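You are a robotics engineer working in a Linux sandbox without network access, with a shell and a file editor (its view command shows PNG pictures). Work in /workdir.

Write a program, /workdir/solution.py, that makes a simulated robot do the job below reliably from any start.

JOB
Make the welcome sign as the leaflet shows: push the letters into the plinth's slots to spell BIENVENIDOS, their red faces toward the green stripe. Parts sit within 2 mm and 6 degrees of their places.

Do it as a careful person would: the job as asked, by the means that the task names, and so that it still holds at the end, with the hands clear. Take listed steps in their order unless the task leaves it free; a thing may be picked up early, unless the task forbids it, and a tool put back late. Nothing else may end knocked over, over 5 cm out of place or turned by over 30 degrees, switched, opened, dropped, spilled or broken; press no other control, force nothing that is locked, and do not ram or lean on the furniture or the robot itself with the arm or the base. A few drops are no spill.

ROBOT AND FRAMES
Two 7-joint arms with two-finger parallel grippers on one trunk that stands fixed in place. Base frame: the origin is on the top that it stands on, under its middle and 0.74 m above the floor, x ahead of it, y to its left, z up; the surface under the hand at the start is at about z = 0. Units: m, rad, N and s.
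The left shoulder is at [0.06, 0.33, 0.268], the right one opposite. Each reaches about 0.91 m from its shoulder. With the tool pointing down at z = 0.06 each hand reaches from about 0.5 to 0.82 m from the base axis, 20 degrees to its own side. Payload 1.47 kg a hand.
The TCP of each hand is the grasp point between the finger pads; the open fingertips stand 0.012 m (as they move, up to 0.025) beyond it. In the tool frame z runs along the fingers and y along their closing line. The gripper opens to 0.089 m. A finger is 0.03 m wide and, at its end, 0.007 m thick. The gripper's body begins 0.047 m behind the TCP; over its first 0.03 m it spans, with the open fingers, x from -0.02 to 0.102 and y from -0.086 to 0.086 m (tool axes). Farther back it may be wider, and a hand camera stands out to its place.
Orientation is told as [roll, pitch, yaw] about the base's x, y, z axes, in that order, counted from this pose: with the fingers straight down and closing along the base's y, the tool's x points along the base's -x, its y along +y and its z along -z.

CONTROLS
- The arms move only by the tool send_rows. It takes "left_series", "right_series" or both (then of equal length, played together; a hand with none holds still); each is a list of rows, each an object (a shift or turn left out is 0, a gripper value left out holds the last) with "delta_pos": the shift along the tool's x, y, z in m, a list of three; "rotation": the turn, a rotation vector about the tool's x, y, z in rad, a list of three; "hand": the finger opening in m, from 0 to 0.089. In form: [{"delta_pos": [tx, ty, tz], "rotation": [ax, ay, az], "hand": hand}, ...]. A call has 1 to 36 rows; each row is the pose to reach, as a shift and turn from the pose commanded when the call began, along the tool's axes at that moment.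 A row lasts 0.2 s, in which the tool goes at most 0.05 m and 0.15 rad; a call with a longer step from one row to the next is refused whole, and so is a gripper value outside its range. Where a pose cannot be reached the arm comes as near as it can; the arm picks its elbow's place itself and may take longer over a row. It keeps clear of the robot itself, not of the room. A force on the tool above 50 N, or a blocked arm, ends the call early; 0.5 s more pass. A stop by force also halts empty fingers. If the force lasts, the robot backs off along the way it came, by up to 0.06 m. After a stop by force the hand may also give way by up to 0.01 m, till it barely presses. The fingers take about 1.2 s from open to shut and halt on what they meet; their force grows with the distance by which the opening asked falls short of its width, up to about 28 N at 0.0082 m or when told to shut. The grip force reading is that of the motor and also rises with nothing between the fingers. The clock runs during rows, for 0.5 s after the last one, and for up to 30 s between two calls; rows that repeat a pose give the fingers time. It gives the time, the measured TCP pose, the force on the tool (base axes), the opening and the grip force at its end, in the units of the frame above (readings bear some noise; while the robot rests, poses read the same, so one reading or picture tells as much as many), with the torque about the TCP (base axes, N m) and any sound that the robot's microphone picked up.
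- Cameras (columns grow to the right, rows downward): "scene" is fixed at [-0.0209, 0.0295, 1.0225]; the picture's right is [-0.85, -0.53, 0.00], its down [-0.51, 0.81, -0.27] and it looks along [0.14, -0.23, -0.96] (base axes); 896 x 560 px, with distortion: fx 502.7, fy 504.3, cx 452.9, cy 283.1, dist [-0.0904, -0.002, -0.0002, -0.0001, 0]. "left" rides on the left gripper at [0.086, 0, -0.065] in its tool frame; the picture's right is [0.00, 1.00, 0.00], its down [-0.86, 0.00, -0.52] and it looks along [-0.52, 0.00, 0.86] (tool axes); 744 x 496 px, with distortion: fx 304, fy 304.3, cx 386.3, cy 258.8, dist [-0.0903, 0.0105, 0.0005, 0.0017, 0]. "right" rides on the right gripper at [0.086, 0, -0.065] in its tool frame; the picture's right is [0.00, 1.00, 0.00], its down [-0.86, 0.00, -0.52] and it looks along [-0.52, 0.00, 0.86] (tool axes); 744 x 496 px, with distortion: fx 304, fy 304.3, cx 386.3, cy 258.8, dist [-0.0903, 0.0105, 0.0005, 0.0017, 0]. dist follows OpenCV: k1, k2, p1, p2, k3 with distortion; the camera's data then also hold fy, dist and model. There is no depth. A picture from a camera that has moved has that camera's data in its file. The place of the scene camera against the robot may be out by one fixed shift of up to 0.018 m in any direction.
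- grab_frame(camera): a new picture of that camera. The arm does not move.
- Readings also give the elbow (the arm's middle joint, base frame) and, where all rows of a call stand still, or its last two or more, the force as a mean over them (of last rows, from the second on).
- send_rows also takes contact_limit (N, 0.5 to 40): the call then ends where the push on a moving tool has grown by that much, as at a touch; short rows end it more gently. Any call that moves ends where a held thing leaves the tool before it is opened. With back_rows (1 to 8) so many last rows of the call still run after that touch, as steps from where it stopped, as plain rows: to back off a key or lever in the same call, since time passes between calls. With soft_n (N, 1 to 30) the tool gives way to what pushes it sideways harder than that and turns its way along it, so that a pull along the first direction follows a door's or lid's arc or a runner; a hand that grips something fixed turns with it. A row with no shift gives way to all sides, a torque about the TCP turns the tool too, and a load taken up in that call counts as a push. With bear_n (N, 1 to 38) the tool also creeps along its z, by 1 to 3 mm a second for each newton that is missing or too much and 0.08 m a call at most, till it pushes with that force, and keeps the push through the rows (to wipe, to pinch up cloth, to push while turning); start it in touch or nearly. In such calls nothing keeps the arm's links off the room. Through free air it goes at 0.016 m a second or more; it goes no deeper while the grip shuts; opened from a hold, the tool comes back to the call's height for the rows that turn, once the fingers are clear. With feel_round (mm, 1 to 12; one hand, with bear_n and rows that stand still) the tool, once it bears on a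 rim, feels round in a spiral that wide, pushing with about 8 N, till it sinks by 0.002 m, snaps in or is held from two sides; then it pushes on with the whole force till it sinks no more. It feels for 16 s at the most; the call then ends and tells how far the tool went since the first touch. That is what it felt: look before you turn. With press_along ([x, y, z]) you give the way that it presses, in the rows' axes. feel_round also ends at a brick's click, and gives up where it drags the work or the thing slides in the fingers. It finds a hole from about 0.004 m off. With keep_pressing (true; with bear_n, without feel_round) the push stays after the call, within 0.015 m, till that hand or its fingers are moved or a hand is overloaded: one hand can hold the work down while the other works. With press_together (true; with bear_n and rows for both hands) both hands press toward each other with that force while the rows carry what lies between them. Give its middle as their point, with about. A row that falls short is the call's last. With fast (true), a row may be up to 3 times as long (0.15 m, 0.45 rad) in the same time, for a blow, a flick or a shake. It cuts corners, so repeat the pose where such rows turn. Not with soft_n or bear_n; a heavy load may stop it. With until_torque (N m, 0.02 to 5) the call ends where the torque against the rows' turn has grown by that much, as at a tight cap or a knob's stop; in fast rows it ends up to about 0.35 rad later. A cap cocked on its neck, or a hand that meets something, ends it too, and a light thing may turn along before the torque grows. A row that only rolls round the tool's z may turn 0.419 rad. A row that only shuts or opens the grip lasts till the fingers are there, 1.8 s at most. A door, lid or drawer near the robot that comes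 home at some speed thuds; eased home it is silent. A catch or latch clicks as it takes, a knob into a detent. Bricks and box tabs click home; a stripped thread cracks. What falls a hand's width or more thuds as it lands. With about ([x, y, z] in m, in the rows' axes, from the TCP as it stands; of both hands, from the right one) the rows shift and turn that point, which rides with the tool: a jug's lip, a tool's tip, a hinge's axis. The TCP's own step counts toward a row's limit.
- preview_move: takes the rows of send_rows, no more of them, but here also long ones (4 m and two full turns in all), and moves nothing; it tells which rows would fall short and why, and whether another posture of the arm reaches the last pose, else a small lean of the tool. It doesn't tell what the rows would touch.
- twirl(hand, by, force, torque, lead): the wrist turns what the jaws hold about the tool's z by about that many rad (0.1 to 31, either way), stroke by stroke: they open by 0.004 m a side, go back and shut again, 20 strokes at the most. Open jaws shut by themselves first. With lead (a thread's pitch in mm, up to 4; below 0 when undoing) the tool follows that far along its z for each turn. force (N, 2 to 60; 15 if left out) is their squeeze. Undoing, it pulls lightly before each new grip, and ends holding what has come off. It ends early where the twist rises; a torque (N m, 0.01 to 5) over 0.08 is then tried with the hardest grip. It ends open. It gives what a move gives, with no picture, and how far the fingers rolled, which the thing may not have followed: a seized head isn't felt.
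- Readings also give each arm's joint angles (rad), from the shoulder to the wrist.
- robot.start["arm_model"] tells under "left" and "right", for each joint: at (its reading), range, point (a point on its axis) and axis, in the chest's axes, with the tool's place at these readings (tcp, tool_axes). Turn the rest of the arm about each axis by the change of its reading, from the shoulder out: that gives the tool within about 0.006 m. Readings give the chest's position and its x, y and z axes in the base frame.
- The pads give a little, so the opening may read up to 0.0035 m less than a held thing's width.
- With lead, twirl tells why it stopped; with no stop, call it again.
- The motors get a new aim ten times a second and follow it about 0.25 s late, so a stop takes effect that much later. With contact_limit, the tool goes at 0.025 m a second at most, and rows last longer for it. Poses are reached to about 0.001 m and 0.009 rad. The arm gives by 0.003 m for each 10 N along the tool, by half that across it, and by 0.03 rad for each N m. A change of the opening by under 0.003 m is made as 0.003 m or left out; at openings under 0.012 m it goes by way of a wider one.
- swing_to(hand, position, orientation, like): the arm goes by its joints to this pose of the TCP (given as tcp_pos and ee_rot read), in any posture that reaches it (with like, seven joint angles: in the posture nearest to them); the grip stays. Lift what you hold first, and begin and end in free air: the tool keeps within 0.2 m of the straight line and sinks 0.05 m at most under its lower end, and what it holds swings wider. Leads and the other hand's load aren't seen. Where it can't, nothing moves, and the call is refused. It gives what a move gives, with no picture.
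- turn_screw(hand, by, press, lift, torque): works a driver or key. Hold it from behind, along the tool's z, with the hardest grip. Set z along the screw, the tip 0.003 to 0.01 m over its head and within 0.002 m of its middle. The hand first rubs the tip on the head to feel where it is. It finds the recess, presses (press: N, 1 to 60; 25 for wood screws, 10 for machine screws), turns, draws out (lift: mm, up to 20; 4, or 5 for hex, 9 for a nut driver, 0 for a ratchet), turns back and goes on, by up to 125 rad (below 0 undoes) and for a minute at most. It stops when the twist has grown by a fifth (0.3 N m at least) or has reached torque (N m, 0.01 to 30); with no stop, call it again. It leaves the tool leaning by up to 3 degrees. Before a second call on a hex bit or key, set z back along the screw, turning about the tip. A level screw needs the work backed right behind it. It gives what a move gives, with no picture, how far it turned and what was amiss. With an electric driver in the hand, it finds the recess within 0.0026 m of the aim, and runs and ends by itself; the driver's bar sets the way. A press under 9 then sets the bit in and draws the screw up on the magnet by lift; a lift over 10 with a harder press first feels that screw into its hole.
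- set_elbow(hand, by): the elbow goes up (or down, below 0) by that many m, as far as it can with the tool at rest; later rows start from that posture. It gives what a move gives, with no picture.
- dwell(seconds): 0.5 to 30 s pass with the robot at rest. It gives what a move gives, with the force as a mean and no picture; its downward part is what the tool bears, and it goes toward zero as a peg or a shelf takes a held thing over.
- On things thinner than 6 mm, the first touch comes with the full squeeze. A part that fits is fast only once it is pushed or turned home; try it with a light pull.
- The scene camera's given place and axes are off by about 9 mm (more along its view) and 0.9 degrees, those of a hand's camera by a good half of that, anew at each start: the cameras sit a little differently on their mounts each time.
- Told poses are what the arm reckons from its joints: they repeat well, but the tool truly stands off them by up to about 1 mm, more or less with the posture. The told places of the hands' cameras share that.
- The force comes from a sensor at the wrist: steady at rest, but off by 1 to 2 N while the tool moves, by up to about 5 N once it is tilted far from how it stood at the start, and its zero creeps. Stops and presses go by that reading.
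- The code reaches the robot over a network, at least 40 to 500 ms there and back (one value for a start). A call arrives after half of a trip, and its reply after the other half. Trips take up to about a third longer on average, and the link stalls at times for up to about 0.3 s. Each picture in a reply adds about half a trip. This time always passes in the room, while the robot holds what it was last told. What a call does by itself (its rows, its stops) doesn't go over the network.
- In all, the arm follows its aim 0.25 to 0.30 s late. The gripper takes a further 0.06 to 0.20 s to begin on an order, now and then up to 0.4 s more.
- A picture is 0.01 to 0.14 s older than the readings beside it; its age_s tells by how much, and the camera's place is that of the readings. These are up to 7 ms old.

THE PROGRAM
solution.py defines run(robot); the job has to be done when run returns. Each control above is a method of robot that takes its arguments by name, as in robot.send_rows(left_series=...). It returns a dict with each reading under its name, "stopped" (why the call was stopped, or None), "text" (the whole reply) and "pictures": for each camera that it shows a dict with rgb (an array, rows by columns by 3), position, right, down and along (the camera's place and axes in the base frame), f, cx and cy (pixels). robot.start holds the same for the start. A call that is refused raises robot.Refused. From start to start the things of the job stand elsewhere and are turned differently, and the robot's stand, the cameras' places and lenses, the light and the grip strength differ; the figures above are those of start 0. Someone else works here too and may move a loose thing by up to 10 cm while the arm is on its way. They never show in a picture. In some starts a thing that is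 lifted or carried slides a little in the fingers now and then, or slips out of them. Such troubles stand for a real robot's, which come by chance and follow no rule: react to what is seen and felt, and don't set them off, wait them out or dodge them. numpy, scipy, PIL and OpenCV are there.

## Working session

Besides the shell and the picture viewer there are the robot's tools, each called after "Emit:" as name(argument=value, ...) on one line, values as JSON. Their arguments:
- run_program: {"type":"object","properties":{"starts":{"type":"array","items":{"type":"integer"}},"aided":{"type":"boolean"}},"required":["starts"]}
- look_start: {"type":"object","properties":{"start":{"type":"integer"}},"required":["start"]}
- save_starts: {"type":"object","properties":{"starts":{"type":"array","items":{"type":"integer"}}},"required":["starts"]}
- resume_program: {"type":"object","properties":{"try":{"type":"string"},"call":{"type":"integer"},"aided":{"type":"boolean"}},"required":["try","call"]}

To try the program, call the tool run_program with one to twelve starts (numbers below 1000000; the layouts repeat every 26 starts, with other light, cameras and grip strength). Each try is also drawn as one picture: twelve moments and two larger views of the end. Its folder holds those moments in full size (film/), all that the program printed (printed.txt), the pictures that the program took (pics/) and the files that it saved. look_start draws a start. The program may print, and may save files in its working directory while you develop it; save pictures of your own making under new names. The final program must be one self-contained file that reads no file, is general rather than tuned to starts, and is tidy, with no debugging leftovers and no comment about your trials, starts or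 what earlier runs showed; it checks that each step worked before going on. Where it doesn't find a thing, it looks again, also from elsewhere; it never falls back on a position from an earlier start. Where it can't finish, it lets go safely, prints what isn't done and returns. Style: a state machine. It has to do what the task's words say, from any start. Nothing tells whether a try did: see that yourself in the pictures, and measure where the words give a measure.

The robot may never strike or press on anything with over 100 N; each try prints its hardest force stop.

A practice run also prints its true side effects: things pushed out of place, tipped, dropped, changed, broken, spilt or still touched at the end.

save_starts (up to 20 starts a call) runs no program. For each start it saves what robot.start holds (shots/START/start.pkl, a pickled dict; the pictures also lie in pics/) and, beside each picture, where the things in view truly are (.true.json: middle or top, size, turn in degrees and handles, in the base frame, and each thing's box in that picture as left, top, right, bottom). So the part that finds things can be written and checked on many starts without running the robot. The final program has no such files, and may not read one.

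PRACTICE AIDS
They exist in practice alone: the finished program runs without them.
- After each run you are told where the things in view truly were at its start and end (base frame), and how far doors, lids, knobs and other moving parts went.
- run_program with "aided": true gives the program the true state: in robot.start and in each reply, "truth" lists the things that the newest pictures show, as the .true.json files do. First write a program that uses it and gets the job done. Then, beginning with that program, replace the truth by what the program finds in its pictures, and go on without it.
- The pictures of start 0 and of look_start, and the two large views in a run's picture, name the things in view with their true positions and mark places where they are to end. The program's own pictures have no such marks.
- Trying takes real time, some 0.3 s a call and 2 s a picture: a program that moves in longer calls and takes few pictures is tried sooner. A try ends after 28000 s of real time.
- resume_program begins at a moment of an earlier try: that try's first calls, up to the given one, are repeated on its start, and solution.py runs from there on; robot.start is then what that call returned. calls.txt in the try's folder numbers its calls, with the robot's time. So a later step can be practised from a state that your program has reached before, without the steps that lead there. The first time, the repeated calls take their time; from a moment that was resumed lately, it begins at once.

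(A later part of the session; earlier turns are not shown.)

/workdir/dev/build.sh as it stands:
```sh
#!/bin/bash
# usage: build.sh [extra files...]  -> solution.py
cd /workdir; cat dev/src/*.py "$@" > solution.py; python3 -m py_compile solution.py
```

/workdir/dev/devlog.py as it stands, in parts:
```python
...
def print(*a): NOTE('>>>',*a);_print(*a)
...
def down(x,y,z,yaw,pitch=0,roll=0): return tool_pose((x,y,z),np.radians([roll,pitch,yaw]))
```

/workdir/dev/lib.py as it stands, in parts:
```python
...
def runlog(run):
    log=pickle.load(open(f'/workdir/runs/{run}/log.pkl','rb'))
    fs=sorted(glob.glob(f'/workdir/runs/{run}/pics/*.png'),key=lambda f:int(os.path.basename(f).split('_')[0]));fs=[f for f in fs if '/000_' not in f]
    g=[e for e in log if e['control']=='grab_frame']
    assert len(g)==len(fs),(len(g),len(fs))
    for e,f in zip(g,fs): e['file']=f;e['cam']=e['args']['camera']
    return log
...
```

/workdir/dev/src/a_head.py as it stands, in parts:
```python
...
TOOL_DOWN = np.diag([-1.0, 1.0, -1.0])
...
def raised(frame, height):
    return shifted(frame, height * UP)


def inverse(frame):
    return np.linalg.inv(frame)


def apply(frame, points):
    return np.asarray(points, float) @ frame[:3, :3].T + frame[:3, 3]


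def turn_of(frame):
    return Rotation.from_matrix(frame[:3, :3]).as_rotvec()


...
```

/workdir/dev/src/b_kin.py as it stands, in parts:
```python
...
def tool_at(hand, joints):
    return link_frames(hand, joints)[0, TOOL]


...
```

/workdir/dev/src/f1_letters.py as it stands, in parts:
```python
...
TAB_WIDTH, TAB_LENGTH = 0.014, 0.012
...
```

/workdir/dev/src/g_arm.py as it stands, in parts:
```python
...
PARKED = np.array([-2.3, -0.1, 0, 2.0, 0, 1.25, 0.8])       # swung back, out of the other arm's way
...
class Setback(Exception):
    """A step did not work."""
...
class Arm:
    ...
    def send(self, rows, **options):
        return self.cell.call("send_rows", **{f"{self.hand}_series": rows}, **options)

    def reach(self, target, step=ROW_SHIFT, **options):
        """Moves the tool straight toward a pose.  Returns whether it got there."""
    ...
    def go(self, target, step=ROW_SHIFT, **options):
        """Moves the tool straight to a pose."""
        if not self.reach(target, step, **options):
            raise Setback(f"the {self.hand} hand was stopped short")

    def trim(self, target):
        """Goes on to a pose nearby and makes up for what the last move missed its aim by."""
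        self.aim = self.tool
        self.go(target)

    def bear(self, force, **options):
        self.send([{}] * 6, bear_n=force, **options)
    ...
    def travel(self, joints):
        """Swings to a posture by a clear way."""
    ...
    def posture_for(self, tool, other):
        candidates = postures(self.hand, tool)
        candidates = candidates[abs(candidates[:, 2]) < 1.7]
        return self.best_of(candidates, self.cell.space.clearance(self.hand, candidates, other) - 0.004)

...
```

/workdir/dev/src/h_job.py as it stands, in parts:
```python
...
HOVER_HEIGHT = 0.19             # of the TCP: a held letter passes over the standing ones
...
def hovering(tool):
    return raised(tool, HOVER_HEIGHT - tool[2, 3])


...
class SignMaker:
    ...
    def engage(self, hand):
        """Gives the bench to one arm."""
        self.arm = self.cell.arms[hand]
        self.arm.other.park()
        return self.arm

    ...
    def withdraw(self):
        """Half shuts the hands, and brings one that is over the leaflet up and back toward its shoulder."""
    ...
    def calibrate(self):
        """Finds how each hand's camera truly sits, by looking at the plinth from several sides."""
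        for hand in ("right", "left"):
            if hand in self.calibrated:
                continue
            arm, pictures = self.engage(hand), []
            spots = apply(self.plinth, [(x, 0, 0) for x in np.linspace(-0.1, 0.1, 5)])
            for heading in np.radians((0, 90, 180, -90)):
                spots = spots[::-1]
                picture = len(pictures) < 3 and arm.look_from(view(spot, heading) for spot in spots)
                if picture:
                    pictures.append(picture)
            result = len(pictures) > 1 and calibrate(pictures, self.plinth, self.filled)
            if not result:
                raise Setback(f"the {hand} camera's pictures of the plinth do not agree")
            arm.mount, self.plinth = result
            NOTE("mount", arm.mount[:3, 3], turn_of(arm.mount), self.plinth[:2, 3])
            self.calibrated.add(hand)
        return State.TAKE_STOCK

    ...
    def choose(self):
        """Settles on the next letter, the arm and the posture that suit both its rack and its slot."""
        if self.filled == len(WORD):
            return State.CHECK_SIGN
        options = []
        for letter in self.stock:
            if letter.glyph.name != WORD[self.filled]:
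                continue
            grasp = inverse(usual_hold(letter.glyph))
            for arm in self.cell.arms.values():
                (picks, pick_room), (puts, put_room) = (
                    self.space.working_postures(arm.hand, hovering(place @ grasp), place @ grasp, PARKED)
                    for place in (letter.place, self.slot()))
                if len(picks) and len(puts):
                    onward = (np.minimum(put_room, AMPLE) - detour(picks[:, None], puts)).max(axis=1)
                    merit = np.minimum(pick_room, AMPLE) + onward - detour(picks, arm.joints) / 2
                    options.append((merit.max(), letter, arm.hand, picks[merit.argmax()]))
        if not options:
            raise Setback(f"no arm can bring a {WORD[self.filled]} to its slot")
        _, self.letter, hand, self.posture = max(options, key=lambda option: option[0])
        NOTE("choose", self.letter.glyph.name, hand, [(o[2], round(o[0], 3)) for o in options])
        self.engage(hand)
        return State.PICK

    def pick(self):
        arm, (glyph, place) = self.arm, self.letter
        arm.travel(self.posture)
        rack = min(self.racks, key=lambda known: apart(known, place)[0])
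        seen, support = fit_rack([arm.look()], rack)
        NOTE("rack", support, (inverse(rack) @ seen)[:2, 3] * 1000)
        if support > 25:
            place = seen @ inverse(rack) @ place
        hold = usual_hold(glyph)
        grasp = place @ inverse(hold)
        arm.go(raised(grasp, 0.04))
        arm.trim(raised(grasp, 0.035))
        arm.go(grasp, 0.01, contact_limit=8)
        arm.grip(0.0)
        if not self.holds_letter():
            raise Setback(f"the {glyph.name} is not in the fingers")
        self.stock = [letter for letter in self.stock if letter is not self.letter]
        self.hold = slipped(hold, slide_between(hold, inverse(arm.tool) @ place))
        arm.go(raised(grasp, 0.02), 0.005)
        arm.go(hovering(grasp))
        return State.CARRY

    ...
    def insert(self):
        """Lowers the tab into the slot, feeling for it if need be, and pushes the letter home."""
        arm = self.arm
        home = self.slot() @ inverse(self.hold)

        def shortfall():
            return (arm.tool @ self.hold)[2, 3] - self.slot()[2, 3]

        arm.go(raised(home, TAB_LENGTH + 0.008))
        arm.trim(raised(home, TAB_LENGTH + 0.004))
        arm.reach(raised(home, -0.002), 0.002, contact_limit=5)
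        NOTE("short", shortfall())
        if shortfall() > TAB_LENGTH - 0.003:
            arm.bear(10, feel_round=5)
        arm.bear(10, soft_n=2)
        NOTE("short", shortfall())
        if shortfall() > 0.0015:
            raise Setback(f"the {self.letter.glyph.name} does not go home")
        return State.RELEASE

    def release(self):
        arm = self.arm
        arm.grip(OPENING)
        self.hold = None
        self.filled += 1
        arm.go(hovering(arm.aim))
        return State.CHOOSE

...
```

```bash
cd /workdir; cat runs/014_start0/notes.txt
```

```text
== WITHDRAW
   #1 1.6 send_ l [384.0 -73.4 329.1] [0.1 0.0 0.0] F[0.0, 0.0, 0.0] g29.6   
   #2 2.6 send_ l [384.0 -73.4 359.7] [0.1 0.0 0.0] F[0.3, 0.2, -0.2] g29.6   
   #3 4.2 send_ l [299.9 31.1 329.7] [-0.1 0.0 0.0] F[0.2, 0.3, 0.0] g29.6   
   #4 5.9 send_ r [65.9 -623.6 331.0] [0.0 0.0 0.0] F[0.0, -0.1, 0.0] g29.6   
== FIND_PLINTH
   #5 7.8 swing r [150.4 -465.4 247.4] [7.2 -0.5 -5.2] F[0.0, -0.3, -0.5] g29.6 q[-1.7,-1.2,0.4,2.7,0.4,1.7,1.7]  
   #6 9.8 swing r [-238.0 -662.2 279.8] [0.2 -0.4 2.4] F[-0.4, -0.1, -0.1] g29.6 q[-2.2,-0.1,-0.1,2.0,-0.0,1.2,0.8]  
   #7 11.6 swing l [126.9 150.4 249.4] [-0.3 -10.1 -0.1] F[0.2, 0.0, 0.2] g29.6 q[1.1,-1.2,0.2,2.8,0.0,1.4,-2.0]  
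   #8 pic left
== CALIBRATE
   #9 13.6 swing l [225.3 298.6 263.9] [5.8 -19.3 56.3] F[0.4, 0.2, -0.1] g29.6 q[0.5,-1.1,0.1,2.7,-0.3,1.6,-1.6]  
   #10 17.1 swing l [-117.1 615.4 458.2] [8.8 20.7 -38.1] F[0.2, 0.0, 0.3] g29.6 q[-1.9,-0.7,-0.2,2.1,-0.1,1.4,0.5]  
   #11 19.4 swing l [-237.0 662.7 279.6] [-0.2 -0.6 -2.6] F[0.6, 0.0, 0.0] g29.6 q[-2.2,-0.1,-0.1,2.0,-0.0,1.2,0.8]  
   #12 20.9 swing r [-77.9 -593.1 234.4] [3.6 -14.8 15.0] F[-0.2, -0.3, 0.5] g29.6 q[-2.3,-0.4,0.1,2.4,0.2,1.4,0.6]  
   #13 22.5 swing r [150.6 -528.2 218.8] [1.5 -2.9 60.3] F[0.0, -0.5, 0.1] g29.6 q[-1.9,-1.1,0.6,2.7,0.5,1.5,0.4]  
   #14 26.6 swing r [234.3 -268.7 214.7] [-0.1 -0.1 0.0] F[0.2, -0.4, -0.4] g29.6 q[0.6,-1.2,-0.2,2.9,-0.2,1.4,-2.6]  
   #15 pic right
   #16 29.2 swing r [364.5 -255.6 196.7] [0.0 -0.1 33.7] F[-0.3, -0.2, 0.0] g29.6 q[1.7,-1.4,-1.0,2.5,-1.0,1.7,-2.6]  
   #17 31.1 swing r [268.1 -54.6 214.9] [0.2 -0.1 90.1] F[0.3, -0.2, -0.7] g29.6 q[2.6,-1.5,-1.0,2.4,-1.1,1.9,-2.8]  
   #18 pic right
   #19 33.4 swing r [150.0 -142.1 216.9] [0.9 1.8 36.6] F[0.2, -0.4, 0.1] g29.6 q[2.1,-1.3,-0.7,2.7,-0.6,1.6,-1.9]  
   #20 36.5 swing r [192.0 -268.5 214.0] [0.2 -0.1 179.9] F[-0.1, -0.1, 0.1] g29.6 q[0.1,-1.4,0.2,2.9,0.2,1.6,0.1]  
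   #21 pic right
calibrate [293, 293, 86, 30]
mount [ 0.0074 -0.0012 -0.0096] [-0.0006 -0.0003  0.0089] [ 0.2445 -0.1806]
   #22 39.8 swing r [215.3 -398.4 302.0] [-49.6 -18.3 111.6] F[-1.5, -1.5, 0.3] g29.6 q[-1.3,-1.1,-0.3,2.8,0.6,1.8,0.1]  
   #23 42.5 swing r [-235.7 -663.4 279.8] [0.1 -0.3 2.4] F[-0.4, -0.2, 0.0] g29.6 q[-2.2,-0.1,-0.1,2.0,-0.0,1.2,0.8]  
   #24 47.5 swing l [159.2 163.9 284.6] [-16.3 -21.3 10.2] F[0.0, 0.3, 0.0] g29.6 q[0.7,-1.6,0.4,2.9,0.2,1.4,-2.2]  
   #25 56.1 swing l [361.1 -206.5 232.5] [-2.3 0.5 21.7] F[0.2, 0.1, 0.1] g29.6 q[-2.9,-1.3,-1.3,1.3,-1.4,1.9,-1.1]  
   #26 58.0 swing l [239.8 -276.4 214.4] [0.1 0.2 0.0] F[0.0, 0.2, 0.2] g29.6 q[-2.6,-1.2,-1.5,1.2,-1.2,1.8,-1.3]  
   #27 pic left
   #28 60.6 swing l [153.5 -112.8 236.8] [-13.2 1.2 -94.3] F[0.4, -0.3, 0.2] g29.6 q[-2.8,-1.8,-0.8,1.9,-1.4,2.2,-2.5]  
   #29 64.4 swing l [119.9 335.5 641.8] [-60.1 -9.3 -125.5] F[0.4, -0.2, 0.2] g29.6 q[-1.1,-0.8,0.8,1.5,-0.9,2.5,-0.5]  
   #30 67.0 swing l [363.4 295.9 239.2] [0.8 -0.4 176.7] F[0.3, 0.5, 0.1] g29.6 q[-1.1,-1.0,0.9,2.5,0.7,1.5,-0.6]  
   #31 69.2 swing l [271.7 -62.7 214.4] [0.0 -0.1 90.3] F[0.3, 0.3, 0.0] g29.6 q[-0.5,-0.7,1.4,2.1,0.7,1.3,-1.0]  
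   #32 pic left
   #33 71.9 swing l [151.7 -160.2 203.1] [7.3 3.0 112.3] F[0.1, 0.2, 0.4] g29.6 q[0.4,0.1,1.0,2.1,0.0,0.9,0.2]  
   #34 74.3 swing l [196.7 -276.7 214.4] [-0.1 0.0 179.9] F[0.4, 0.0, 0.1] g29.6 q[1.6,0.6,-0.4,1.3,0.2,1.3,1.2]  
   #35 pic left
calibrate [297, 297, 297, 297]
mount [ 0.0014  0.     -0.0059] [-0.0062 -0.0005  0.    ] [ 0.2434 -0.1797]
== TAKE_STOCK
   #36 78.2 swing l [150.7 -101.9 211.7] [2.4 -5.4 111.4] F[0.2, 0.3, 0.1] g29.6 q[1.7,-0.0,-0.4,2.1,0.1,1.2,0.1]  
   #37 79.9 swing l [203.7 44.1 205.1] [-3.2 0.0 60.0] F[0.2, 0.5, 0.4] g29.6 q[1.7,-0.6,-0.5,2.6,-0.4,1.1,-0.7]  
   #38 81.6 swing l [126.7 149.9 250.2] [-0.3 -10.1 0.0] F[0.3, 0.0, 0.4] g29.6 q[1.7,-1.1,-0.2,2.8,-0.3,1.5,-1.5]  
   #39 pic left
   #40 84.2 swing l [143.5 182.1 204.4] [-0.2 -20.1 0.1] F[0.1, 0.4, -0.1] g29.6 q[1.8,-1.4,-0.2,3.0,-0.5,1.6,-1.4]  
   #41 pic left
   #42 85.6 swing l [86.7 181.4 197.3] [0.0 -30.1 -0.1] F[0.4, 0.6, 0.7] g29.6 q[1.8,-1.2,0.3,3.0,-0.2,1.5,-1.2]  
   #43 pic left
rack [0.1737 0.1808] 303 V 0.95 0.31 I 0.94 0.48 O 0.90 0.03 S 0.93 0.16 N 0.89 0.24 E 0.88 0.23
   #44 88.6 swing l [266.9 245.3 202.2] [-2.3 -2.6 94.6] F[0.3, 0.2, 0.2] g29.6 q[0.5,-0.9,-0.0,2.8,-0.1,1.2,-1.0]  
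   #45 91.6 swing l [16.3 606.8 406.9] [53.2 -10.2 -78.8] F[0.0, 0.5, 0.5] g29.6 q[-1.5,-0.5,-0.7,2.1,0.6,1.8,-0.1]  
   #46 93.4 swing l [-237.2 661.7 279.6] [-0.2 -0.3 -2.2] F[0.2, -0.1, 0.1] g29.6 q[-2.2,-0.1,-0.1,2.0,-0.0,1.2,0.8]  
   #47 96.6 swing r [127.4 -483.6 206.4] [5.1 -18.4 14.4] F[-0.3, -0.7, -0.4] g29.6 q[-1.5,-1.1,-0.1,2.9,0.2,1.5,1.3]  
   #48 97.7 swing r [126.0 -500.1 250.5] [-0.2 -10.0 0.1] F[-0.2, -0.1, -0.2] g29.6 q[-1.6,-1.2,0.1,2.8,0.3,1.5,1.6]  
   #49 pic right
   #50 100.2 swing r [147.2 -488.8 205.2] [0.0 -19.9 0.2] F[-1.1, -0.3, -0.2] g29.6 q[-1.8,-1.3,0.2,3.0,0.5,1.5,1.4]  
   #51 pic right
   #52 101.5 swing r [89.7 -488.4 198.2] [0.0 -30.4 -0.2] F[-0.9, -1.1, -0.7] g29.6 q[-2.0,-1.1,-0.1,3.0,0.4,1.6,1.1]  
   #53 pic right
rack [ 0.1752 -0.4902] 262 N 0.94 0.25 I 0.93 0.49 E 0.29 0.01 D 0.96 0.05 B 0.90 0.07 E 0.85 0.23
== CHOOSE
choose B right [('right', np.float64(0.032))]
== PICK
   #54 104.2 swing r [150.0 -506.9 218.7] [0.2 0.0 51.0] F[0.1, -0.2, 0.1] g29.6 q[-0.9,-1.1,-0.1,2.8,-0.1,1.4,1.3]  
   #55 106.0 swing r [175.3 -520.3 190.1] [-0.1 -0.1 90.0] F[-0.4, -0.2, -0.1] g29.6 q[-0.0,-1.3,-0.8,2.8,-0.7,1.6,1.3]  
   #56 pic right
rack 92 [ 0.4268 -0.0186]
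   #57 107.4 send_ r [174.8 -520.2 109.7] [-0.1 -0.2 90.0] F[-0.8, -0.2, 0.2] g29.6   
   #58 108.2 send_ r [174.9 -521.6 104.1] [0.3 0.2 90.5] F[-0.2, -0.5, -0.1] g29.6   
   #59 110.3 send_ r [175.3 -521.0 69.7] [0.3 0.2 90.5] F[-0.5, -0.5, -0.3] g29.6  cont=8 
   #60 111.7 send_ r [175.2 -521.0 69.6] [0.3 0.2 90.5] F[-0.4, -0.7, -0.2] g9.1   
   #61 113.3 send_ r [175.4 -521.1 89.7] [0.2 0.2 90.5] F[-0.2, -0.3, -0.6] g9.1   
   #62 114.7 send_ r [175.5 -520.6 190.5] [0.3 0.1 90.5] F[0.0, -0.7, -0.4] g9.1   
== CARRY
   #63 117.4 swing r [293.3 -0.8 189.7] [0.2 0.2 74.2] F[0.0, -0.3, -0.1] g9.1 q[0.4,-0.2,0.5,2.3,0.1,1.0,2.7]  
== ALIGN
   #64 118.2 send_ r [315.0 -6.6 179.9] [0.2 0.1 74.1] F[0.2, -0.5, -0.5] g9.1   
   #65 pic right ('b', 'in tool', array([-1.6,  0.4, 26.9]), 0)
fit_plinth 204 39 [0.0012 0.0016 0.0018]
   #66 119.6 send_ r [315.9 -8.6 119.7] [0.2 0.2 74.2] F[0.1, -0.3, -0.2] g9.1   
   #67 pic right ('b', 'in tool', array([-1.6,  0.2, 26.7]), 0)
fit_plinth 190 33 [-0.0007 -0.      0.0004]
spread [[-0.1, -0.3], [0.2, -0.6]]
== INSERT
   #68 120.8 send_ r [294.3 -1.9 109.7] [0.2 0.2 74.2] F[0.2, -0.3, 0.0] g9.1   
   #69 121.6 send_ r [295.4 -0.2 105.9] [-0.5 0.1 74.7] F[-0.3, -0.2, 0.0] g9.1   
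   #70 123.2 send_ r [295.7 -0.7 100.9] [-0.5 0.1 74.7] F[0.1, -0.4, 0.3] g9.1  cont=5 the force on the tool changed by as much as was asked
short 0.011303164600522497
   #71 128.9 send_ r [293.7 -2.2 89.4] [-0.7 -0.2 74.5] F[0.0, -0.9, 0.7] g8.8  bear=10 feel=5 it sank and bears again, or is held from two sides the right tool went since the first touch: [-0.0021, -0.0016, -0.0117]
   #72 130.7 send_ r [293.8 -1.9 89.4] [-0.8 -0.3 74.5] F[-0.6, -0.9, 9.9] g8.8  bear=10 soft=2 
short -0.00018996729966205134
== RELEASE
   #73 132.6 send_ r [293.7 -2.0 89.3] [-0.7 -0.3 74.5] F[0.4, -0.6, -0.1] g29.6   
   #74 134.8 send_ r [293.6 -3.1 184.5] [-0.4 -0.1 74.5] F[0.1, -0.5, -0.1] g29.6   
>>> RELEASE: the right hand was stopped short
== GIVE_UP
>>> Not done: IENVENIDOS
   #75 135.6 send_ r [293.8 -3.1 189.5] [-0.5 -0.1 74.5] F[0.2, -0.4, -0.2] g29.6   
== FINISH
```

```bash
cd /workdir; cat > /tmp/t25.py <<'E'
exec(open('/workdir/dev/lib.py').read())
log=runlog('014_start0')
for n in (55,57,58,59,68,69,70,74):
    e=log[n-1];print(n,e['args'].get('right_series',[e['args']])[-1],len(e['args'].get('right_series',[])));print('   ',e['reply']['right_tcp_pos'],e['reply']['right_ee_rot'],e['joints']['right'])
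    F=tool_at('right',e['joints']['right']);print('    fk',F[:3,3],Rotation.from_matrix(F[:3,:3]@TOOL_DOWN).as_euler('xyz'))
print(log[73]['reply']['text'])
E
python3 /tmp/t25.py
```

```text
55 {'hand': 'right', 'position': [0.1752299753122803, -0.5201742138457689, 0.19000000000053976], 'orientation': [-1.7753576386780878e-12, 1.247890679678676e-13, 1.5723543176918082], 'like': [-0.06592304836441087, -1.2791218639343838, -0.7482775911700266, 2.7945042732833296, -0.7101762470023917, 1.5391445649299413, 1.2696404494382016]} 0
    [0.1753, -0.5203, 0.1901] [-0.002, -0.002, 1.571] [-0.026 -1.314 -0.77   2.789 -0.737  1.571  1.304]
    fk [ 0.1753 -0.5205  0.1898] [-0.0016 -0.0013  1.5688]
57 {'delta_pos': [0.0004268127565044688, -4.219385129566877e-06, 0.08050000000053985], 'rotation': [-1.7754667674401765e-12, -1.2538371007223037e-13, -0.0007619559259277466]} 3
    [0.1748, -0.5202, 0.1097] [-0.002, -0.004, 1.571] [-0.089 -1.272 -1.028  2.944 -0.983  1.377  1.309]
    fk [ 0.1748 -0.521   0.1096] [-0.0016 -0.0026  1.5709]
58 {'delta_pos': [0.00042190480712955836, -0.00042438040603545724, 0.0051992131307171535], 'rotation': [-0.0020042291341356142, 0.003997880905818083, -0.0021202700906155073]} 1
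    [0.1749, -0.5216, 0.1041] [0.005, 0.003, 1.58] [-0.084 -1.255 -1.047  2.951 -1.007  1.36   1.311]
    fk [ 0.1749 -0.5214  0.1037] [0.0067 0.0028 1.5788]
59 {'delta_pos': [1.1102230246251565e-16, 2.7755575615628914e-17, 0.035], 'rotation': [1.232595164407831e-32, 3.3217506955082375e-35, 6.6055358415272935e-21]} 4
    [0.1753, -0.521, 0.0697] [0.005, 0.003, 1.58] [-0.077 -1.19  -1.201  2.986 -1.152  1.255  1.335]
    fk [ 0.1749 -0.5214  0.0694] [0.0055 0.0022 1.5779]
68 {'delta_pos': [-0.0006896300570052305, 0.022103781621625795, 0.009997964765337278], 'rotation': [1.3309222980089405e-06, 6.878459380845818e-20, -0.0004411116743786128]} 1
    [0.2943, -0.0019, 0.1097] [0.004, 0.003, 1.295] [ 0.422 -0.035  0.527  2.449  0.03   0.726  2.773]
    fk [ 0.2948 -0.0018  0.1096] [0.0032 0.002  1.2948]
69 {'delta_pos': [-0.0009133066028892411, -0.0004397484216687175, 0.004095739331086187], 'rotation': [0.004009635640856656, 2.3598819120412226e-05, -0.0032037928703944276]} 1
    [0.2954, -0.0002, 0.1059] [-0.009, 0.001, 1.304] [ 0.424 -0.023  0.531  2.45   0.002  0.709  2.791]
    fk [0.2957 0.0001 0.1064] [-0.0106  0.0013  1.304 ]
70 {'delta_pos': [-5.430935908513901e-05, 0.0, 0.017999918069077872], 'rotation': [-1.1234534611926788e-19, -3.64896269424419e-19, 1.9129869842654822e-17]} 10
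    [0.2957, -0.0007, 0.1009] [-0.009, 0.001, 1.304] [ 0.422 -0.01   0.531  2.456 -0.007  0.693  2.798]
    fk [ 0.2958 -0.0008  0.1009] [-0.0094  0.0021  1.3019]
74 {'delta_pos': [-0.0005029979041692861, -0.0014083363883293232, -0.10058888398687851], 'rotation': [1.4083268632896763e-18, -1.3702947234089872e-18, -4.556706647798407e-17]} 4
    [0.2936, -0.0031, 0.1845] [-0.007, -0.002, 1.3] [ 0.429 -0.201  0.506  2.361  0.11   0.955  2.705]
    fk [ 0.294  -0.0031  0.1844] [-0.0084 -0.0019  1.2998]
clock: 134.8
left_tcp_pos: [-0.2364, 0.6619, 0.2799]
left_ee_rot: [-0.002, -0.005, -0.038]
left_force: [0.4, -0.2, 0.3]
left_moment: [0.04, 0.05, 0.01]
left_finger_gap: 0.0296
left_finger_force: 0.1
left_joint angles: [-2.215, -0.106, -0.082, 2.007, -0.007, 1.244, 0.808]
left_elbow: [0.0438, 0.3437, 0.565]
right_tcp_pos: [0.2936, -0.0031, 0.1845]
right_ee_rot: [-0.007, -0.002, 1.3]
right_force: [0.1, -0.5, -0.1]
right_moment: [0.07, 0.01, 0.0]
right_finger_gap: 0.0296
right_finger_force: 0.0
right_joint angles: [0.429, -0.201, 0.506, 2.361, 0.11, 0.955, 2.705]
right_elbow: [0.0369, -0.3119, 0.5639]
right joints allow a turn about the tool's z of: [0.349, -5.76]
chest position: [-0.0, 0.0001, 0.2678]
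chest axes: [[1.0, 0.0, 0.0], [0.0, 1.0, 0.0], [0.0, 0.0, 1.0]]
```

```bash
cd /workdir; cat > dev/exp5.py <<'E'
def _run(j):
    j.withdraw();R=j.engage('right')
    for base in (down(0.24,-0.1,0.19,75),down(0.175,-0.52,0.19,90)):
        R.travel(R.posture_for(base,PARKED));R.go(raised(R.aim,-0.03))
        for d,r in [((0,0,0),(0,0,0)),((0.0005,0,0),(0,0,0)),((0,0,0),(0,0,0)),((-0.0005,0,0),(0,0,0)),((0,0.0005,0),(0,0,0)),((0,-0.0005,0),(0,0,0)),((0.001,0,0.004),(0,0,0)),((-0.001,0,0.004),(0,0,0)),((0,0.001,0.004),(0,0,0)),((0,-0.001,0.004),(0,0,0)),((0,0,-0.016),(0,0,0)),
                    ((0.002,0,0),(0,0,0)),((-0.002,0,0),(0,0,0)),
                    ((0,0,0),(0.004,0,0)),((0,0,0),(0,0,0)),((0,0,0),(-0.004,0,0)),((0,0,0),(0,0.004,0)),((0,0,0),(0,-0.004,0)),((0,0,0),(0,0,0.004)),((0,0,0),(0,0,-0.004)),((0,0,0),(0,0.02,0)),((0,0,0),(0,-0.02,0)),((0,0,0.02),(0,0,0)),((0,0,-0.02),(0,0,0))]:
            T=R.tool;R.send([{'delta_pos':list(d),'rotation':list(r)}]);D=inverse(T)@R.tool;E=inverse(R.aim)@R.tool
            print(np.array(d)*1000,np.array(r)*1000,'->',(D[:3,3]*1000).round(1),(turn_of(D)*1000).round(0),'| tot',(E[:3,3]*1000).round(1),(turn_of(E)*1000).round(0))
        R.aim=R.tool;R.go(hovering(R.aim))
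E
dev/build.sh dev/devlog.py dev/exp5.py
```

```text
(no output)
```

Emit:
run_program(starts=[0], aided=true)

```text
start 0: the program ran to its end; ended at 67 s after 63 calls; force stops 0; side effects: none; picture: runs/015_start0/film.png
truly, at the start (base frame, m): sign plinth middle [0.244, -0.181, 0.019], turned -106.0 degrees; red letter b middle [0.175, -0.52, 0.043], turned -90.0 degrees; red letter i middle [0.175, 0.21, 0.043], turned -90.0 degrees; red letter e middle [0.235, 0.15, 0.043], turned -90.0 degrees; red letter n middle [0.115, -0.46, 0.043], turned -90.0 degrees; red letter v middle [0.115, 0.21, 0.043], turned -90.0 degrees; red letter e middle [0.235, -0.52, 0.043], turned -90.0 degrees; red letter n middle [0.175, 0.15, 0.043], turned -90.0 degrees; red letter i middle [0.175, -0.46, 0.043], turned -90.0 degrees; red letter d middle [0.115, -0.52, 0.043], turned -90.0 degrees; red letter o middle [0.235, 0.21, 0.043], turned -90.0 degrees; red letter s middle [0.115, 0.15, 0.043], turned -90.0 degrees; leaflet middle [0.504, -0.119, 0.133], turned -97.0 degrees
truly, at the end (base frame, m): sign plinth middle [0.244, -0.181, 0.019], turned -106.0 degrees; red letter b middle [0.175, -0.52, 0.043], turned -90.0 degrees; red letter i middle [0.175, 0.21, 0.043], turned -90.0 degrees; red letter e middle [0.235, 0.15, 0.043], turned -90.0 degrees; red letter n middle [0.115, -0.46, 0.043], turned -90.0 degrees; red letter v middle [0.115, 0.21, 0.043], turned -90.0 degrees; red letter e middle [0.235, -0.52, 0.043], turned -90.0 degrees; red letter n middle [0.175, 0.15, 0.043], turned -90.0 degrees; red letter i middle [0.175, -0.46, 0.043], turned -90.0 degrees; red letter d middle [0.115, -0.52, 0.043], turned -90.0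 degrees; red letter o middle [0.235, 0.21, 0.043], turned -90.0 degrees; red letter s middle [0.115, 0.15, 0.043], turned -90.0 degrees
3] [ 1. 23. -2.]
[0 0 0] [  0. -20.   0.] -> [ 0.3 -0.2  0. ] [ -1. -20.   0.] | tot [-0.2 -0.3 -0.3] [ 0.  3. -2.]
[ 0.  0. 20.] [0 0 0] -> [-0.5  0.2 19.9] [-1. -0. -0.] | tot [-0.6 -0.  19.6] [-1.  3. -2.]
[  0.   0. -20.] [0 0 0] -> [  0.6   0.5 -20.4] [ 3. -1.  0.] | tot [-0.1  0.4 -0.8] [ 2.  2. -2.]
[0 0 0] [0 0 0] -> [-0.2 -0.  -0.1] [0. 2. 0.] | tot [-0.8  0.5 -0.5] [ 0.  2. -0.]
[0.5 0.  0. ] [0 0 0] -> [ 0.8 -0.5  0.2] [ 0. -0. -0.] | tot [-0.   0.  -0.3] [ 0.  2. -0.]
[0 0 0] [0 0 0] -> [0. 0. 0.] [ 0. -0. -0.] | tot [-0.   0.  -0.3] [ 0.  2. -0.]
[-0.5  0.   0. ] [0 0 0] -> [0. 0. 0.] [ 0. -0. -0.] | tot [-0.   0.  -0.3] [ 0.  2. -0.]
[0.  0.5 0. ] [0 0 0] -> [0. 0. 0.] [ 0. -0. -0.] | tot [-0.   0.  -0.3] [ 0.  2. -0.]
[ 0.  -0.5  0. ] [0 0 0] -> [0. 0. 0.] [ 0. -0. -0.] | tot [-0.   0.  -0.3] [ 0.  2. -0.]
[1. 0. 4.] [0 0 0] -> [0.2 0.  4.2] [ 0. -0. -0.] | tot [0.2 0.  3.9] [ 0.  2. -0.]
[-1.  0.  4.] [0 0 0] -> [-0.4  0.2  4. ] [ 0. -0. -0.] | tot [-0.2  0.2  7.9] [ 0.  2. -0.]
[0. 1. 4.] [0 0 0] -> [0.2 1.1 3.7] [ 0. -0. -0.] | tot [-0.   1.3 11.6] [ 0.  2. -0.]
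[ 0. -1.  4.] [0 0 0] -> [-0.2 -1.4  4.6] [-1. -0. -0.] | tot [-0.2 -0.1 16.2] [-1.  2. -0.]
[  0.   0. -16.] [0 0 0] -> [ -0.1   0.3 -16.1] [ 1. -0.  0.] | tot [-0.3  0.2  0.1] [ 0.  2. -0.]
[2. 0. 0.] [0 0 0] -> [ 2.1  0.  -0.5] [ 0. -0. -0.] | tot [ 1.8  0.2 -0.4] [ 0.  2. -0.]
[-2.  0.  0.] [0 0 0] -> [-1.8 -0.3  0.2] [ 0. -0. -0.] | tot [-0.  -0.1 -0.2] [ 0.  2. -0.]
[0 0 0] [4. 0. 0.] -> [ 0.1  0.  -0.1] [ 0. -0. -0.] | tot [ 0.1 -0.1 -0.3] [ 0.  2. -0.]
[0 0 0] [0 0 0] -> [ 0. -0.  0.] [ 0. -0. -0.] | tot [ 0.1 -0.1 -0.3] [ 0.  2. -0.]
[0 0 0] [-4.  0.  0.] -> [ 0. -0.  0.] [ 0. -0. -0.] | tot [ 0.1 -0.1 -0.3] [ 0.  2. -0.]
[0 0 0] [0. 4. 0.] -> [ 0. -0.  0.] [ 0. -0. -0.] | tot [ 0.1 -0.1 -0.3] [ 0.  2. -0.]
[0 0 0] [ 0. -4.  0.] -> [ 0. -0.  0.] [ 0. -0. -0.] | tot [ 0.1 -0.1 -0.3] [ 0.  2. -0.]
[0 0 0] [0. 0. 4.] -> [ 0. -0.  0.] [ 0. -0. -0.] | tot [ 0.1 -0.1 -0.3] [ 0.  2. -0.]
[0 0 0] [ 0.  0. -4.] -> [ 0. -0.  0.] [ 0. -0. -0.] | tot [ 0.1 -0.1 -0.3] [ 0.  2. -0.]
[0 0 0] [ 0. 20.  0.] -> [-0.4  0.1  0.2] [ 2. 19.  1.] | tot [-0.3  0.  -0.1] [ 2. 21.  1.]
[0 0 0] [  0. -20.   0.] -> [ 0.5 -0.1 -0.2] [ -2. -19.  -1.] | tot [ 0.2 -0.1 -0.3] [ 0.  2. -0.]
[ 0.  0. 20.] [0 0 0] -> [-0.6  0.1 20.1] [-0. -2. -0.] | tot [-0.4  0.  19.8] [-0. -0. -0.]
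[  0.   0. -20.] [0 0 0] -> [  0.2   0.  -20.1] [0. 4. 0.] | tot [-0.2  0.  -0.3] [ 0.  4. -0.]
filled 0 calls 63 clock 66.8
```

```bash
cd /workdir; head -24 runs/015_start0/printed.txt; cat > dev/exp5.py <<'E'
def _run(j):
    j.withdraw();R=j.engage('right')
    for base in (down(0.29,-0.0,0.19,75),):
        R.travel(R.posture_for(base,PARKED));R.go(raised(R.aim,-0.03))
        z=0.004
        for d,r in [((0,0,z),(0,0,0)),((0,0,z),(0.004,0,0)),((0,0,z),(0,0,0)),((0,0,z),(-0.004,0,0)),((0,0,z),(0,0,0)),((0,0,z),(0.004,0,-0.003)),((0,0,z),(0,0,0)),((0,0,z),(-0.004,0,0.003)),((0,0,-8*z),(0,0,0)),
                    ((0,0,z),(0.001,0,0)),((0,0,z),(0.001,0,0)),((0,0,z),(0.001,0,0)),((0,0,z),(0.01,0,0)),((0,0,z),(0.02,0,0)),((0,0,z),(-0.033,0,0)),((0,0,z),(0,0,0))]:
            T=R.tool;R.send([{'delta_pos':list(d),'rotation':list(r)}]);D=inverse(T)@R.tool;E=inverse(R.aim)@R.tool
            print(np.array(d)*1000,np.array(r)*1000,'->',(D[:3,3]*1000).round(1),(turn_of(D)*1000).round(0),'| tot',(E[:3,3]*1000).round(1),(turn_of(E)*1000).round(0))
E
dev/build.sh dev/devlog.py dev/exp5.py
```

```text
[0 0 0] [0 0 0] -> [ 0.1 -0.   0. ] [-0. -1.  0.] | tot [-0.4  0.2  0. ] [ 0.  2. -2.]
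[0.5 0.  0. ] [0 0 0] -> [-0.1  0.  -0. ] [ 0.  0. -0.] | tot [-0.5  0.2  0. ] [ 0.  2. -2.]
[0 0 0] [0 0 0] -> [ 0.1 -0.   0. ] [ 0.  0. -0.] | tot [-0.4  0.2  0. ] [ 0.  2. -2.]
[-0.5  0.   0. ] [0 0 0] -> [-0.1  0.  -0. ] [ 0.  0. -0.] | tot [-0.5  0.2  0. ] [ 0.  2. -2.]
[0.  0.5 0. ] [0 0 0] -> [ 0.1 -0.   0. ] [ 0.  0. -0.] | tot [-0.4  0.2  0. ] [ 0.  2. -2.]
[ 0.  -0.5  0. ] [0 0 0] -> [-0.  0.  0.] [ 0.  0. -0.] | tot [-0.4  0.2  0. ] [ 0.  2. -2.]
[1. 0. 4.] [0 0 0] -> [ 1.2 -0.2  3.3] [ 0.  1. -0.] | tot [ 0.8 -0.   3.3] [ 0.  3. -2.]
[-1.  0.  4.] [0 0 0] -> [-1.6  0.2  4.7] [-0. -1.  2.] | tot [-0.8  0.2  8. ] [ 0.  2. -0.]
[0. 1. 4.] [0 0 0] -> [0.6 0.4 3.6] [ 2.  1. -2.] | tot [-0.2  0.6 11.6] [ 2.  3. -2.]
[ 0. -1.  4.] [0 0 0] -> [-0.2 -0.4  4.4] [-2.  0.  2.] | tot [-0.4  0.1 16. ] [ 0.  3. -0.]
[  0.   0. -16.] [0 0 0] -> [  0.2  -0.1 -16.2] [ 2. -1. -2.] | tot [-0.2 -0.  -0.2] [ 2.  2. -2.]
[2. 0. 0.] [0 0 0] -> [ 2.2 -0.1 -0.1] [-2.  0.  0.] | tot [ 1.9 -0.1 -0.3] [ 0.  2. -2.]
[-2.  0.  0.] [0 0 0] -> [-2.1 -0.2 -0.1] [2. 1. 2.] | tot [-0.2 -0.3 -0.4] [ 2.  3. -0.]
[0 0 0] [4. 0. 0.] -> [ 0.   0.1 -0. ] [-2. -1. -2.] | tot [-0.1 -0.2 -0.4] [ 0.  2. -2.]
[0 0 0] [0 0 0] -> [-0.  0.  0.] [ 0.  0. -0.] | tot [-0.1 -0.2 -0.4] [ 0.  2. -2.]
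[0 0 0] [-4.  0.  0.] -> [-0.  0.  0.] [ 0.  0. -0.] | tot [-0.1 -0.2 -0.4] [ 0.  2. -2.]
[0 0 0] [0. 4. 0.] -> [-0.  0.  0.] [ 0.  0. -0.] | tot [-0.1 -0.2 -0.4] [ 0.  2. -2.]
[0 0 0] [ 0. -4.  0.] -> [-0.  0.  0.] [ 0.  0. -0.] | tot [-0.1 -0.2 -0.4] [ 0.  2. -2.]
[0 0 0] [0. 0. 4.] -> [-0.  0.  0.] [ 0.  0. -0.] | tot [-0.1 -0.2 -0.4] [ 0.  2. -2.]
[0 0 0] [ 0.  0. -4.] -> [-0.  0.  0.] [ 0.  0. -0.] | tot [-0.1 -0.2 -0.4] [ 0.  2. -2.]
[0 0 0] [ 0. 20.  0.] -> [-0.3  0.1  0.1] [ 1. 21. -0.] | tot [-0.4 -0.1 -0.3] [ 1. 23. -2.]
[0 0 0] [  0. -20.   0.] -> [ 0.3 -0.2  0. ] [ -1. -20.   0.] | tot [-0.2 -0.3 -0.3] [ 0.  3. -2.]
[ 0.  0. 20.] [0 0 0] -> [-0.5  0.2 19.9] [-1. -0. -0.] | tot [-0.6 -0.  19.6] [-1.  3. -2.]
[  0.   0. -20.] [0 0 0] -> [  0.6   0.5 -20.4] [ 3. -1.  0.] | tot [-0.1  0.4 -0.8] [ 2.  2. -2.]
```

Emit:
run_program(starts=[0], aided=true)

```text
start 0: the program ran to its end; ended at 37 s after 28 calls; force stops 0; side effects: none; picture: runs/016_start0/film.png
truly, at the start (base frame, m): sign plinth middle [0.244, -0.181, 0.019], turned -106.0 degrees; red letter b middle [0.175, -0.52, 0.043], turned -90.0 degrees; red letter i middle [0.175, 0.21, 0.043], turned -90.0 degrees; red letter e middle [0.235, 0.15, 0.043], turned -90.0 degrees; red letter n middle [0.115, -0.46, 0.043], turned -90.0 degrees; red letter v middle [0.115, 0.21, 0.043], turned -90.0 degrees; red letter e middle [0.235, -0.52, 0.043], turned -90.0 degrees; red letter n middle [0.175, 0.15, 0.043], turned -90.0 degrees; red letter i middle [0.175, -0.46, 0.043], turned -90.0 degrees; red letter d middle [0.115, -0.52, 0.043], turned -90.0 degrees; red letter o middle [0.235, 0.21, 0.043], turned -90.0 degrees; red letter s middle [0.115, 0.15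, 0.043], turned -90.0 degrees; leaflet middle [0.504, -0.119, 0.133], turned -97.0 degrees
truly, at the end (base frame, m): sign plinth middle [0.244, -0.181, 0.019], turned -106.0 degrees; red letter b middle [0.175, -0.52, 0.043], turned -90.0 degrees; red letter i middle [0.175, 0.21, 0.043], turned -90.0 degrees; red letter e middle [0.235, 0.15, 0.043], turned -90.0 degrees; red letter v middle [0.115, 0.21, 0.043], turned -90.0 degrees; red letter e middle [0.235, -0.52, 0.043], turned -90.0 degrees; red letter n middle [0.175, 0.15, 0.043], turned -90.0 degrees; red letter o middle [0.235, 0.21, 0.043], turned -90.0 degrees; red letter s middle [0.115, 0.15, 0.043], turned -90.0 degrees; leaflet middle [0.504, -0.119, 0.133], turned -97.0 degrees
[0. 0. 4.] [0 0 0] -> [-0.5 -0.1  3.5] [ 0. -0. -1.] | tot [-0.3 -0.3  3.6] [2. 4. 2.]
[0. 0. 4.] [4. 0. 0.] -> [-0.1 -0.1  4.4] [-2.  0.  0.] | tot [-0.4 -0.4  8. ] [-0.  4.  2.]
[0. 0. 4.] [0 0 0] -> [-0.1 -0.3  4.5] [ 2. -0. -0.] | tot [-0.5 -0.7 12.5] [2. 4. 2.]
[0. 0. 4.] [-4.  0.  0.] -> [0.3 0.4 3.4] [0. 0. 0.] | tot [-0.2 -0.3 15.9] [2. 4. 2.]
[0. 0. 4.] [0 0 0] -> [ 0.2 -0.1  3.4] [0. 0. 0.] | tot [-0.  -0.4 19.3] [2. 4. 2.]
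[0. 0. 4.] [ 4.  0. -3.] -> [-0.1  0.2  4.6] [ 3. -6. -7.] | tot [-0.1 -0.2 23.9] [ 5. -2. -5.]
[0. 0. 4.] [0 0 0] -> [-0.5 -0.5  4.1] [-2.  2.  3.] | tot [-0.6 -0.7 28. ] [ 3. -0. -2.]
[0. 0. 4.] [-4.  0.  3.] -> [0.3 0.1 3.9] [-0.  0. -0.] | tot [-0.3 -0.6 31.9] [ 3. -0. -2.]
[  0.   0. -32.] [0 0 0] -> [  0.1   0.8 -31.9] [-0. -2.  0.] | tot [-0.1  0.3  0. ] [ 3. -2. -2.]
[0. 0. 4.] [1. 0. 0.] -> [-0.3 -0.4  3.9] [ 1.  2. -1.] | tot [-0.4 -0.1  3.9] [ 4. -0. -3.]
[0. 0. 4.] [1. 0. 0.] -> [-0.1 -0.1  4.6] [-0.  0.  0.] | tot [-0.6 -0.2  8.5] [ 4. -0. -3.]
[0. 0. 4.] [1. 0. 0.] -> [ 0.3 -0.1  3.4] [-0.  0.  0.] | tot [-0.3 -0.2 11.9] [ 4. -0. -3.]
[0. 0. 4.] [10.  0.  0.] -> [-0.1  0.1  4.5] [11.  0.  2.] | tot [-0.3 -0.1 16.4] [15. -0. -1.]
[0. 0. 4.] [20.  0.  0.] -> [-0.1 -0.2  4.1] [18. -1. -1.] | tot [-0.4 -0.4 20.5] [33. -1. -2.]
[0. 0. 4.] [-33.   0.   0.] -> [0.1 0.3 3.1] [-31.   1.  -0.] | tot [-0.4 -0.2 23.6] [ 2. -0. -2.]
[0. 0. 4.] [0 0 0] -> [-0.4 -0.4  4.2] [ 2.  0. -0.] | tot [-0.8 -0.6 27.8] [ 4. -0. -2.]
filled 0 calls 28 clock 36.7
```

```bash
cd /workdir; cat > /tmp/sub.py <<'E'
def sub(path, old, new, n=1):
    path='/workdir/dev/src/'+path if '/' not in path else path
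    s=open(path).read(); assert s.count(old)==n,(path,old,s.count(old)); open(path,'w').write(s.replace(old,new))
E
python3 - <<'E'
exec(open('/tmp/sub.py').read())
sub('g_arm.py','''    def trim(self, target):
        """Goes on to a pose nearby and makes up for what the last move missed its aim by."""
        self.aim = self.tool
        self.go(target)

''','''    def rise(self, height):
        """Lifts the tool to about this height.  After a push the controller's aim is not known exactly."""
        self.reach(raised(self.aim, max(height - self.aim[2, 3], 0)))
        self.aim = self.tool
        if self.aim[2, 3] < height - 0.02:
            raise Setback(f"the {self.hand} hand does not come up")

''')
sub('h_job.py','''        arm.go(raised(grasp, 0.04))
        arm.trim(raised(grasp, 0.035))
''','''        arm.go(raised(grasp, 0.04))
''')
sub('h_job.py','''        arm.go(raised(home, TAB_LENGTH + 0.008))
        arm.trim(raised(home, TAB_LENGTH + 0.004))
''','''        arm.go(raised(home, TAB_LENGTH + 0.01))
''')
sub('h_job.py','''        self.filled += 1
        arm.go(hovering(arm.aim))
''','''        self.filled += 1
        arm.rise(HOVER_HEIGHT)
''')
sub('h_job.py','''            spots = apply(self.plinth, [(x, 0, 0) for x in np.linspace(-0.1, 0.1, 5)])
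''','''            nearer = np.sign(self.plinth[1, 0]) * (0.09 if hand == "left" else 0.02)
            spots = apply(self.plinth, [(nearer + x, 0, 0) for x in np.linspace(-0.06, 0.06, 4)])
''')
sub('h_job.py','round(o[0], 3)','round(float(o[0]), 3)')
E
dev/build.sh dev/devlog.py
```

```text
(no output)
```

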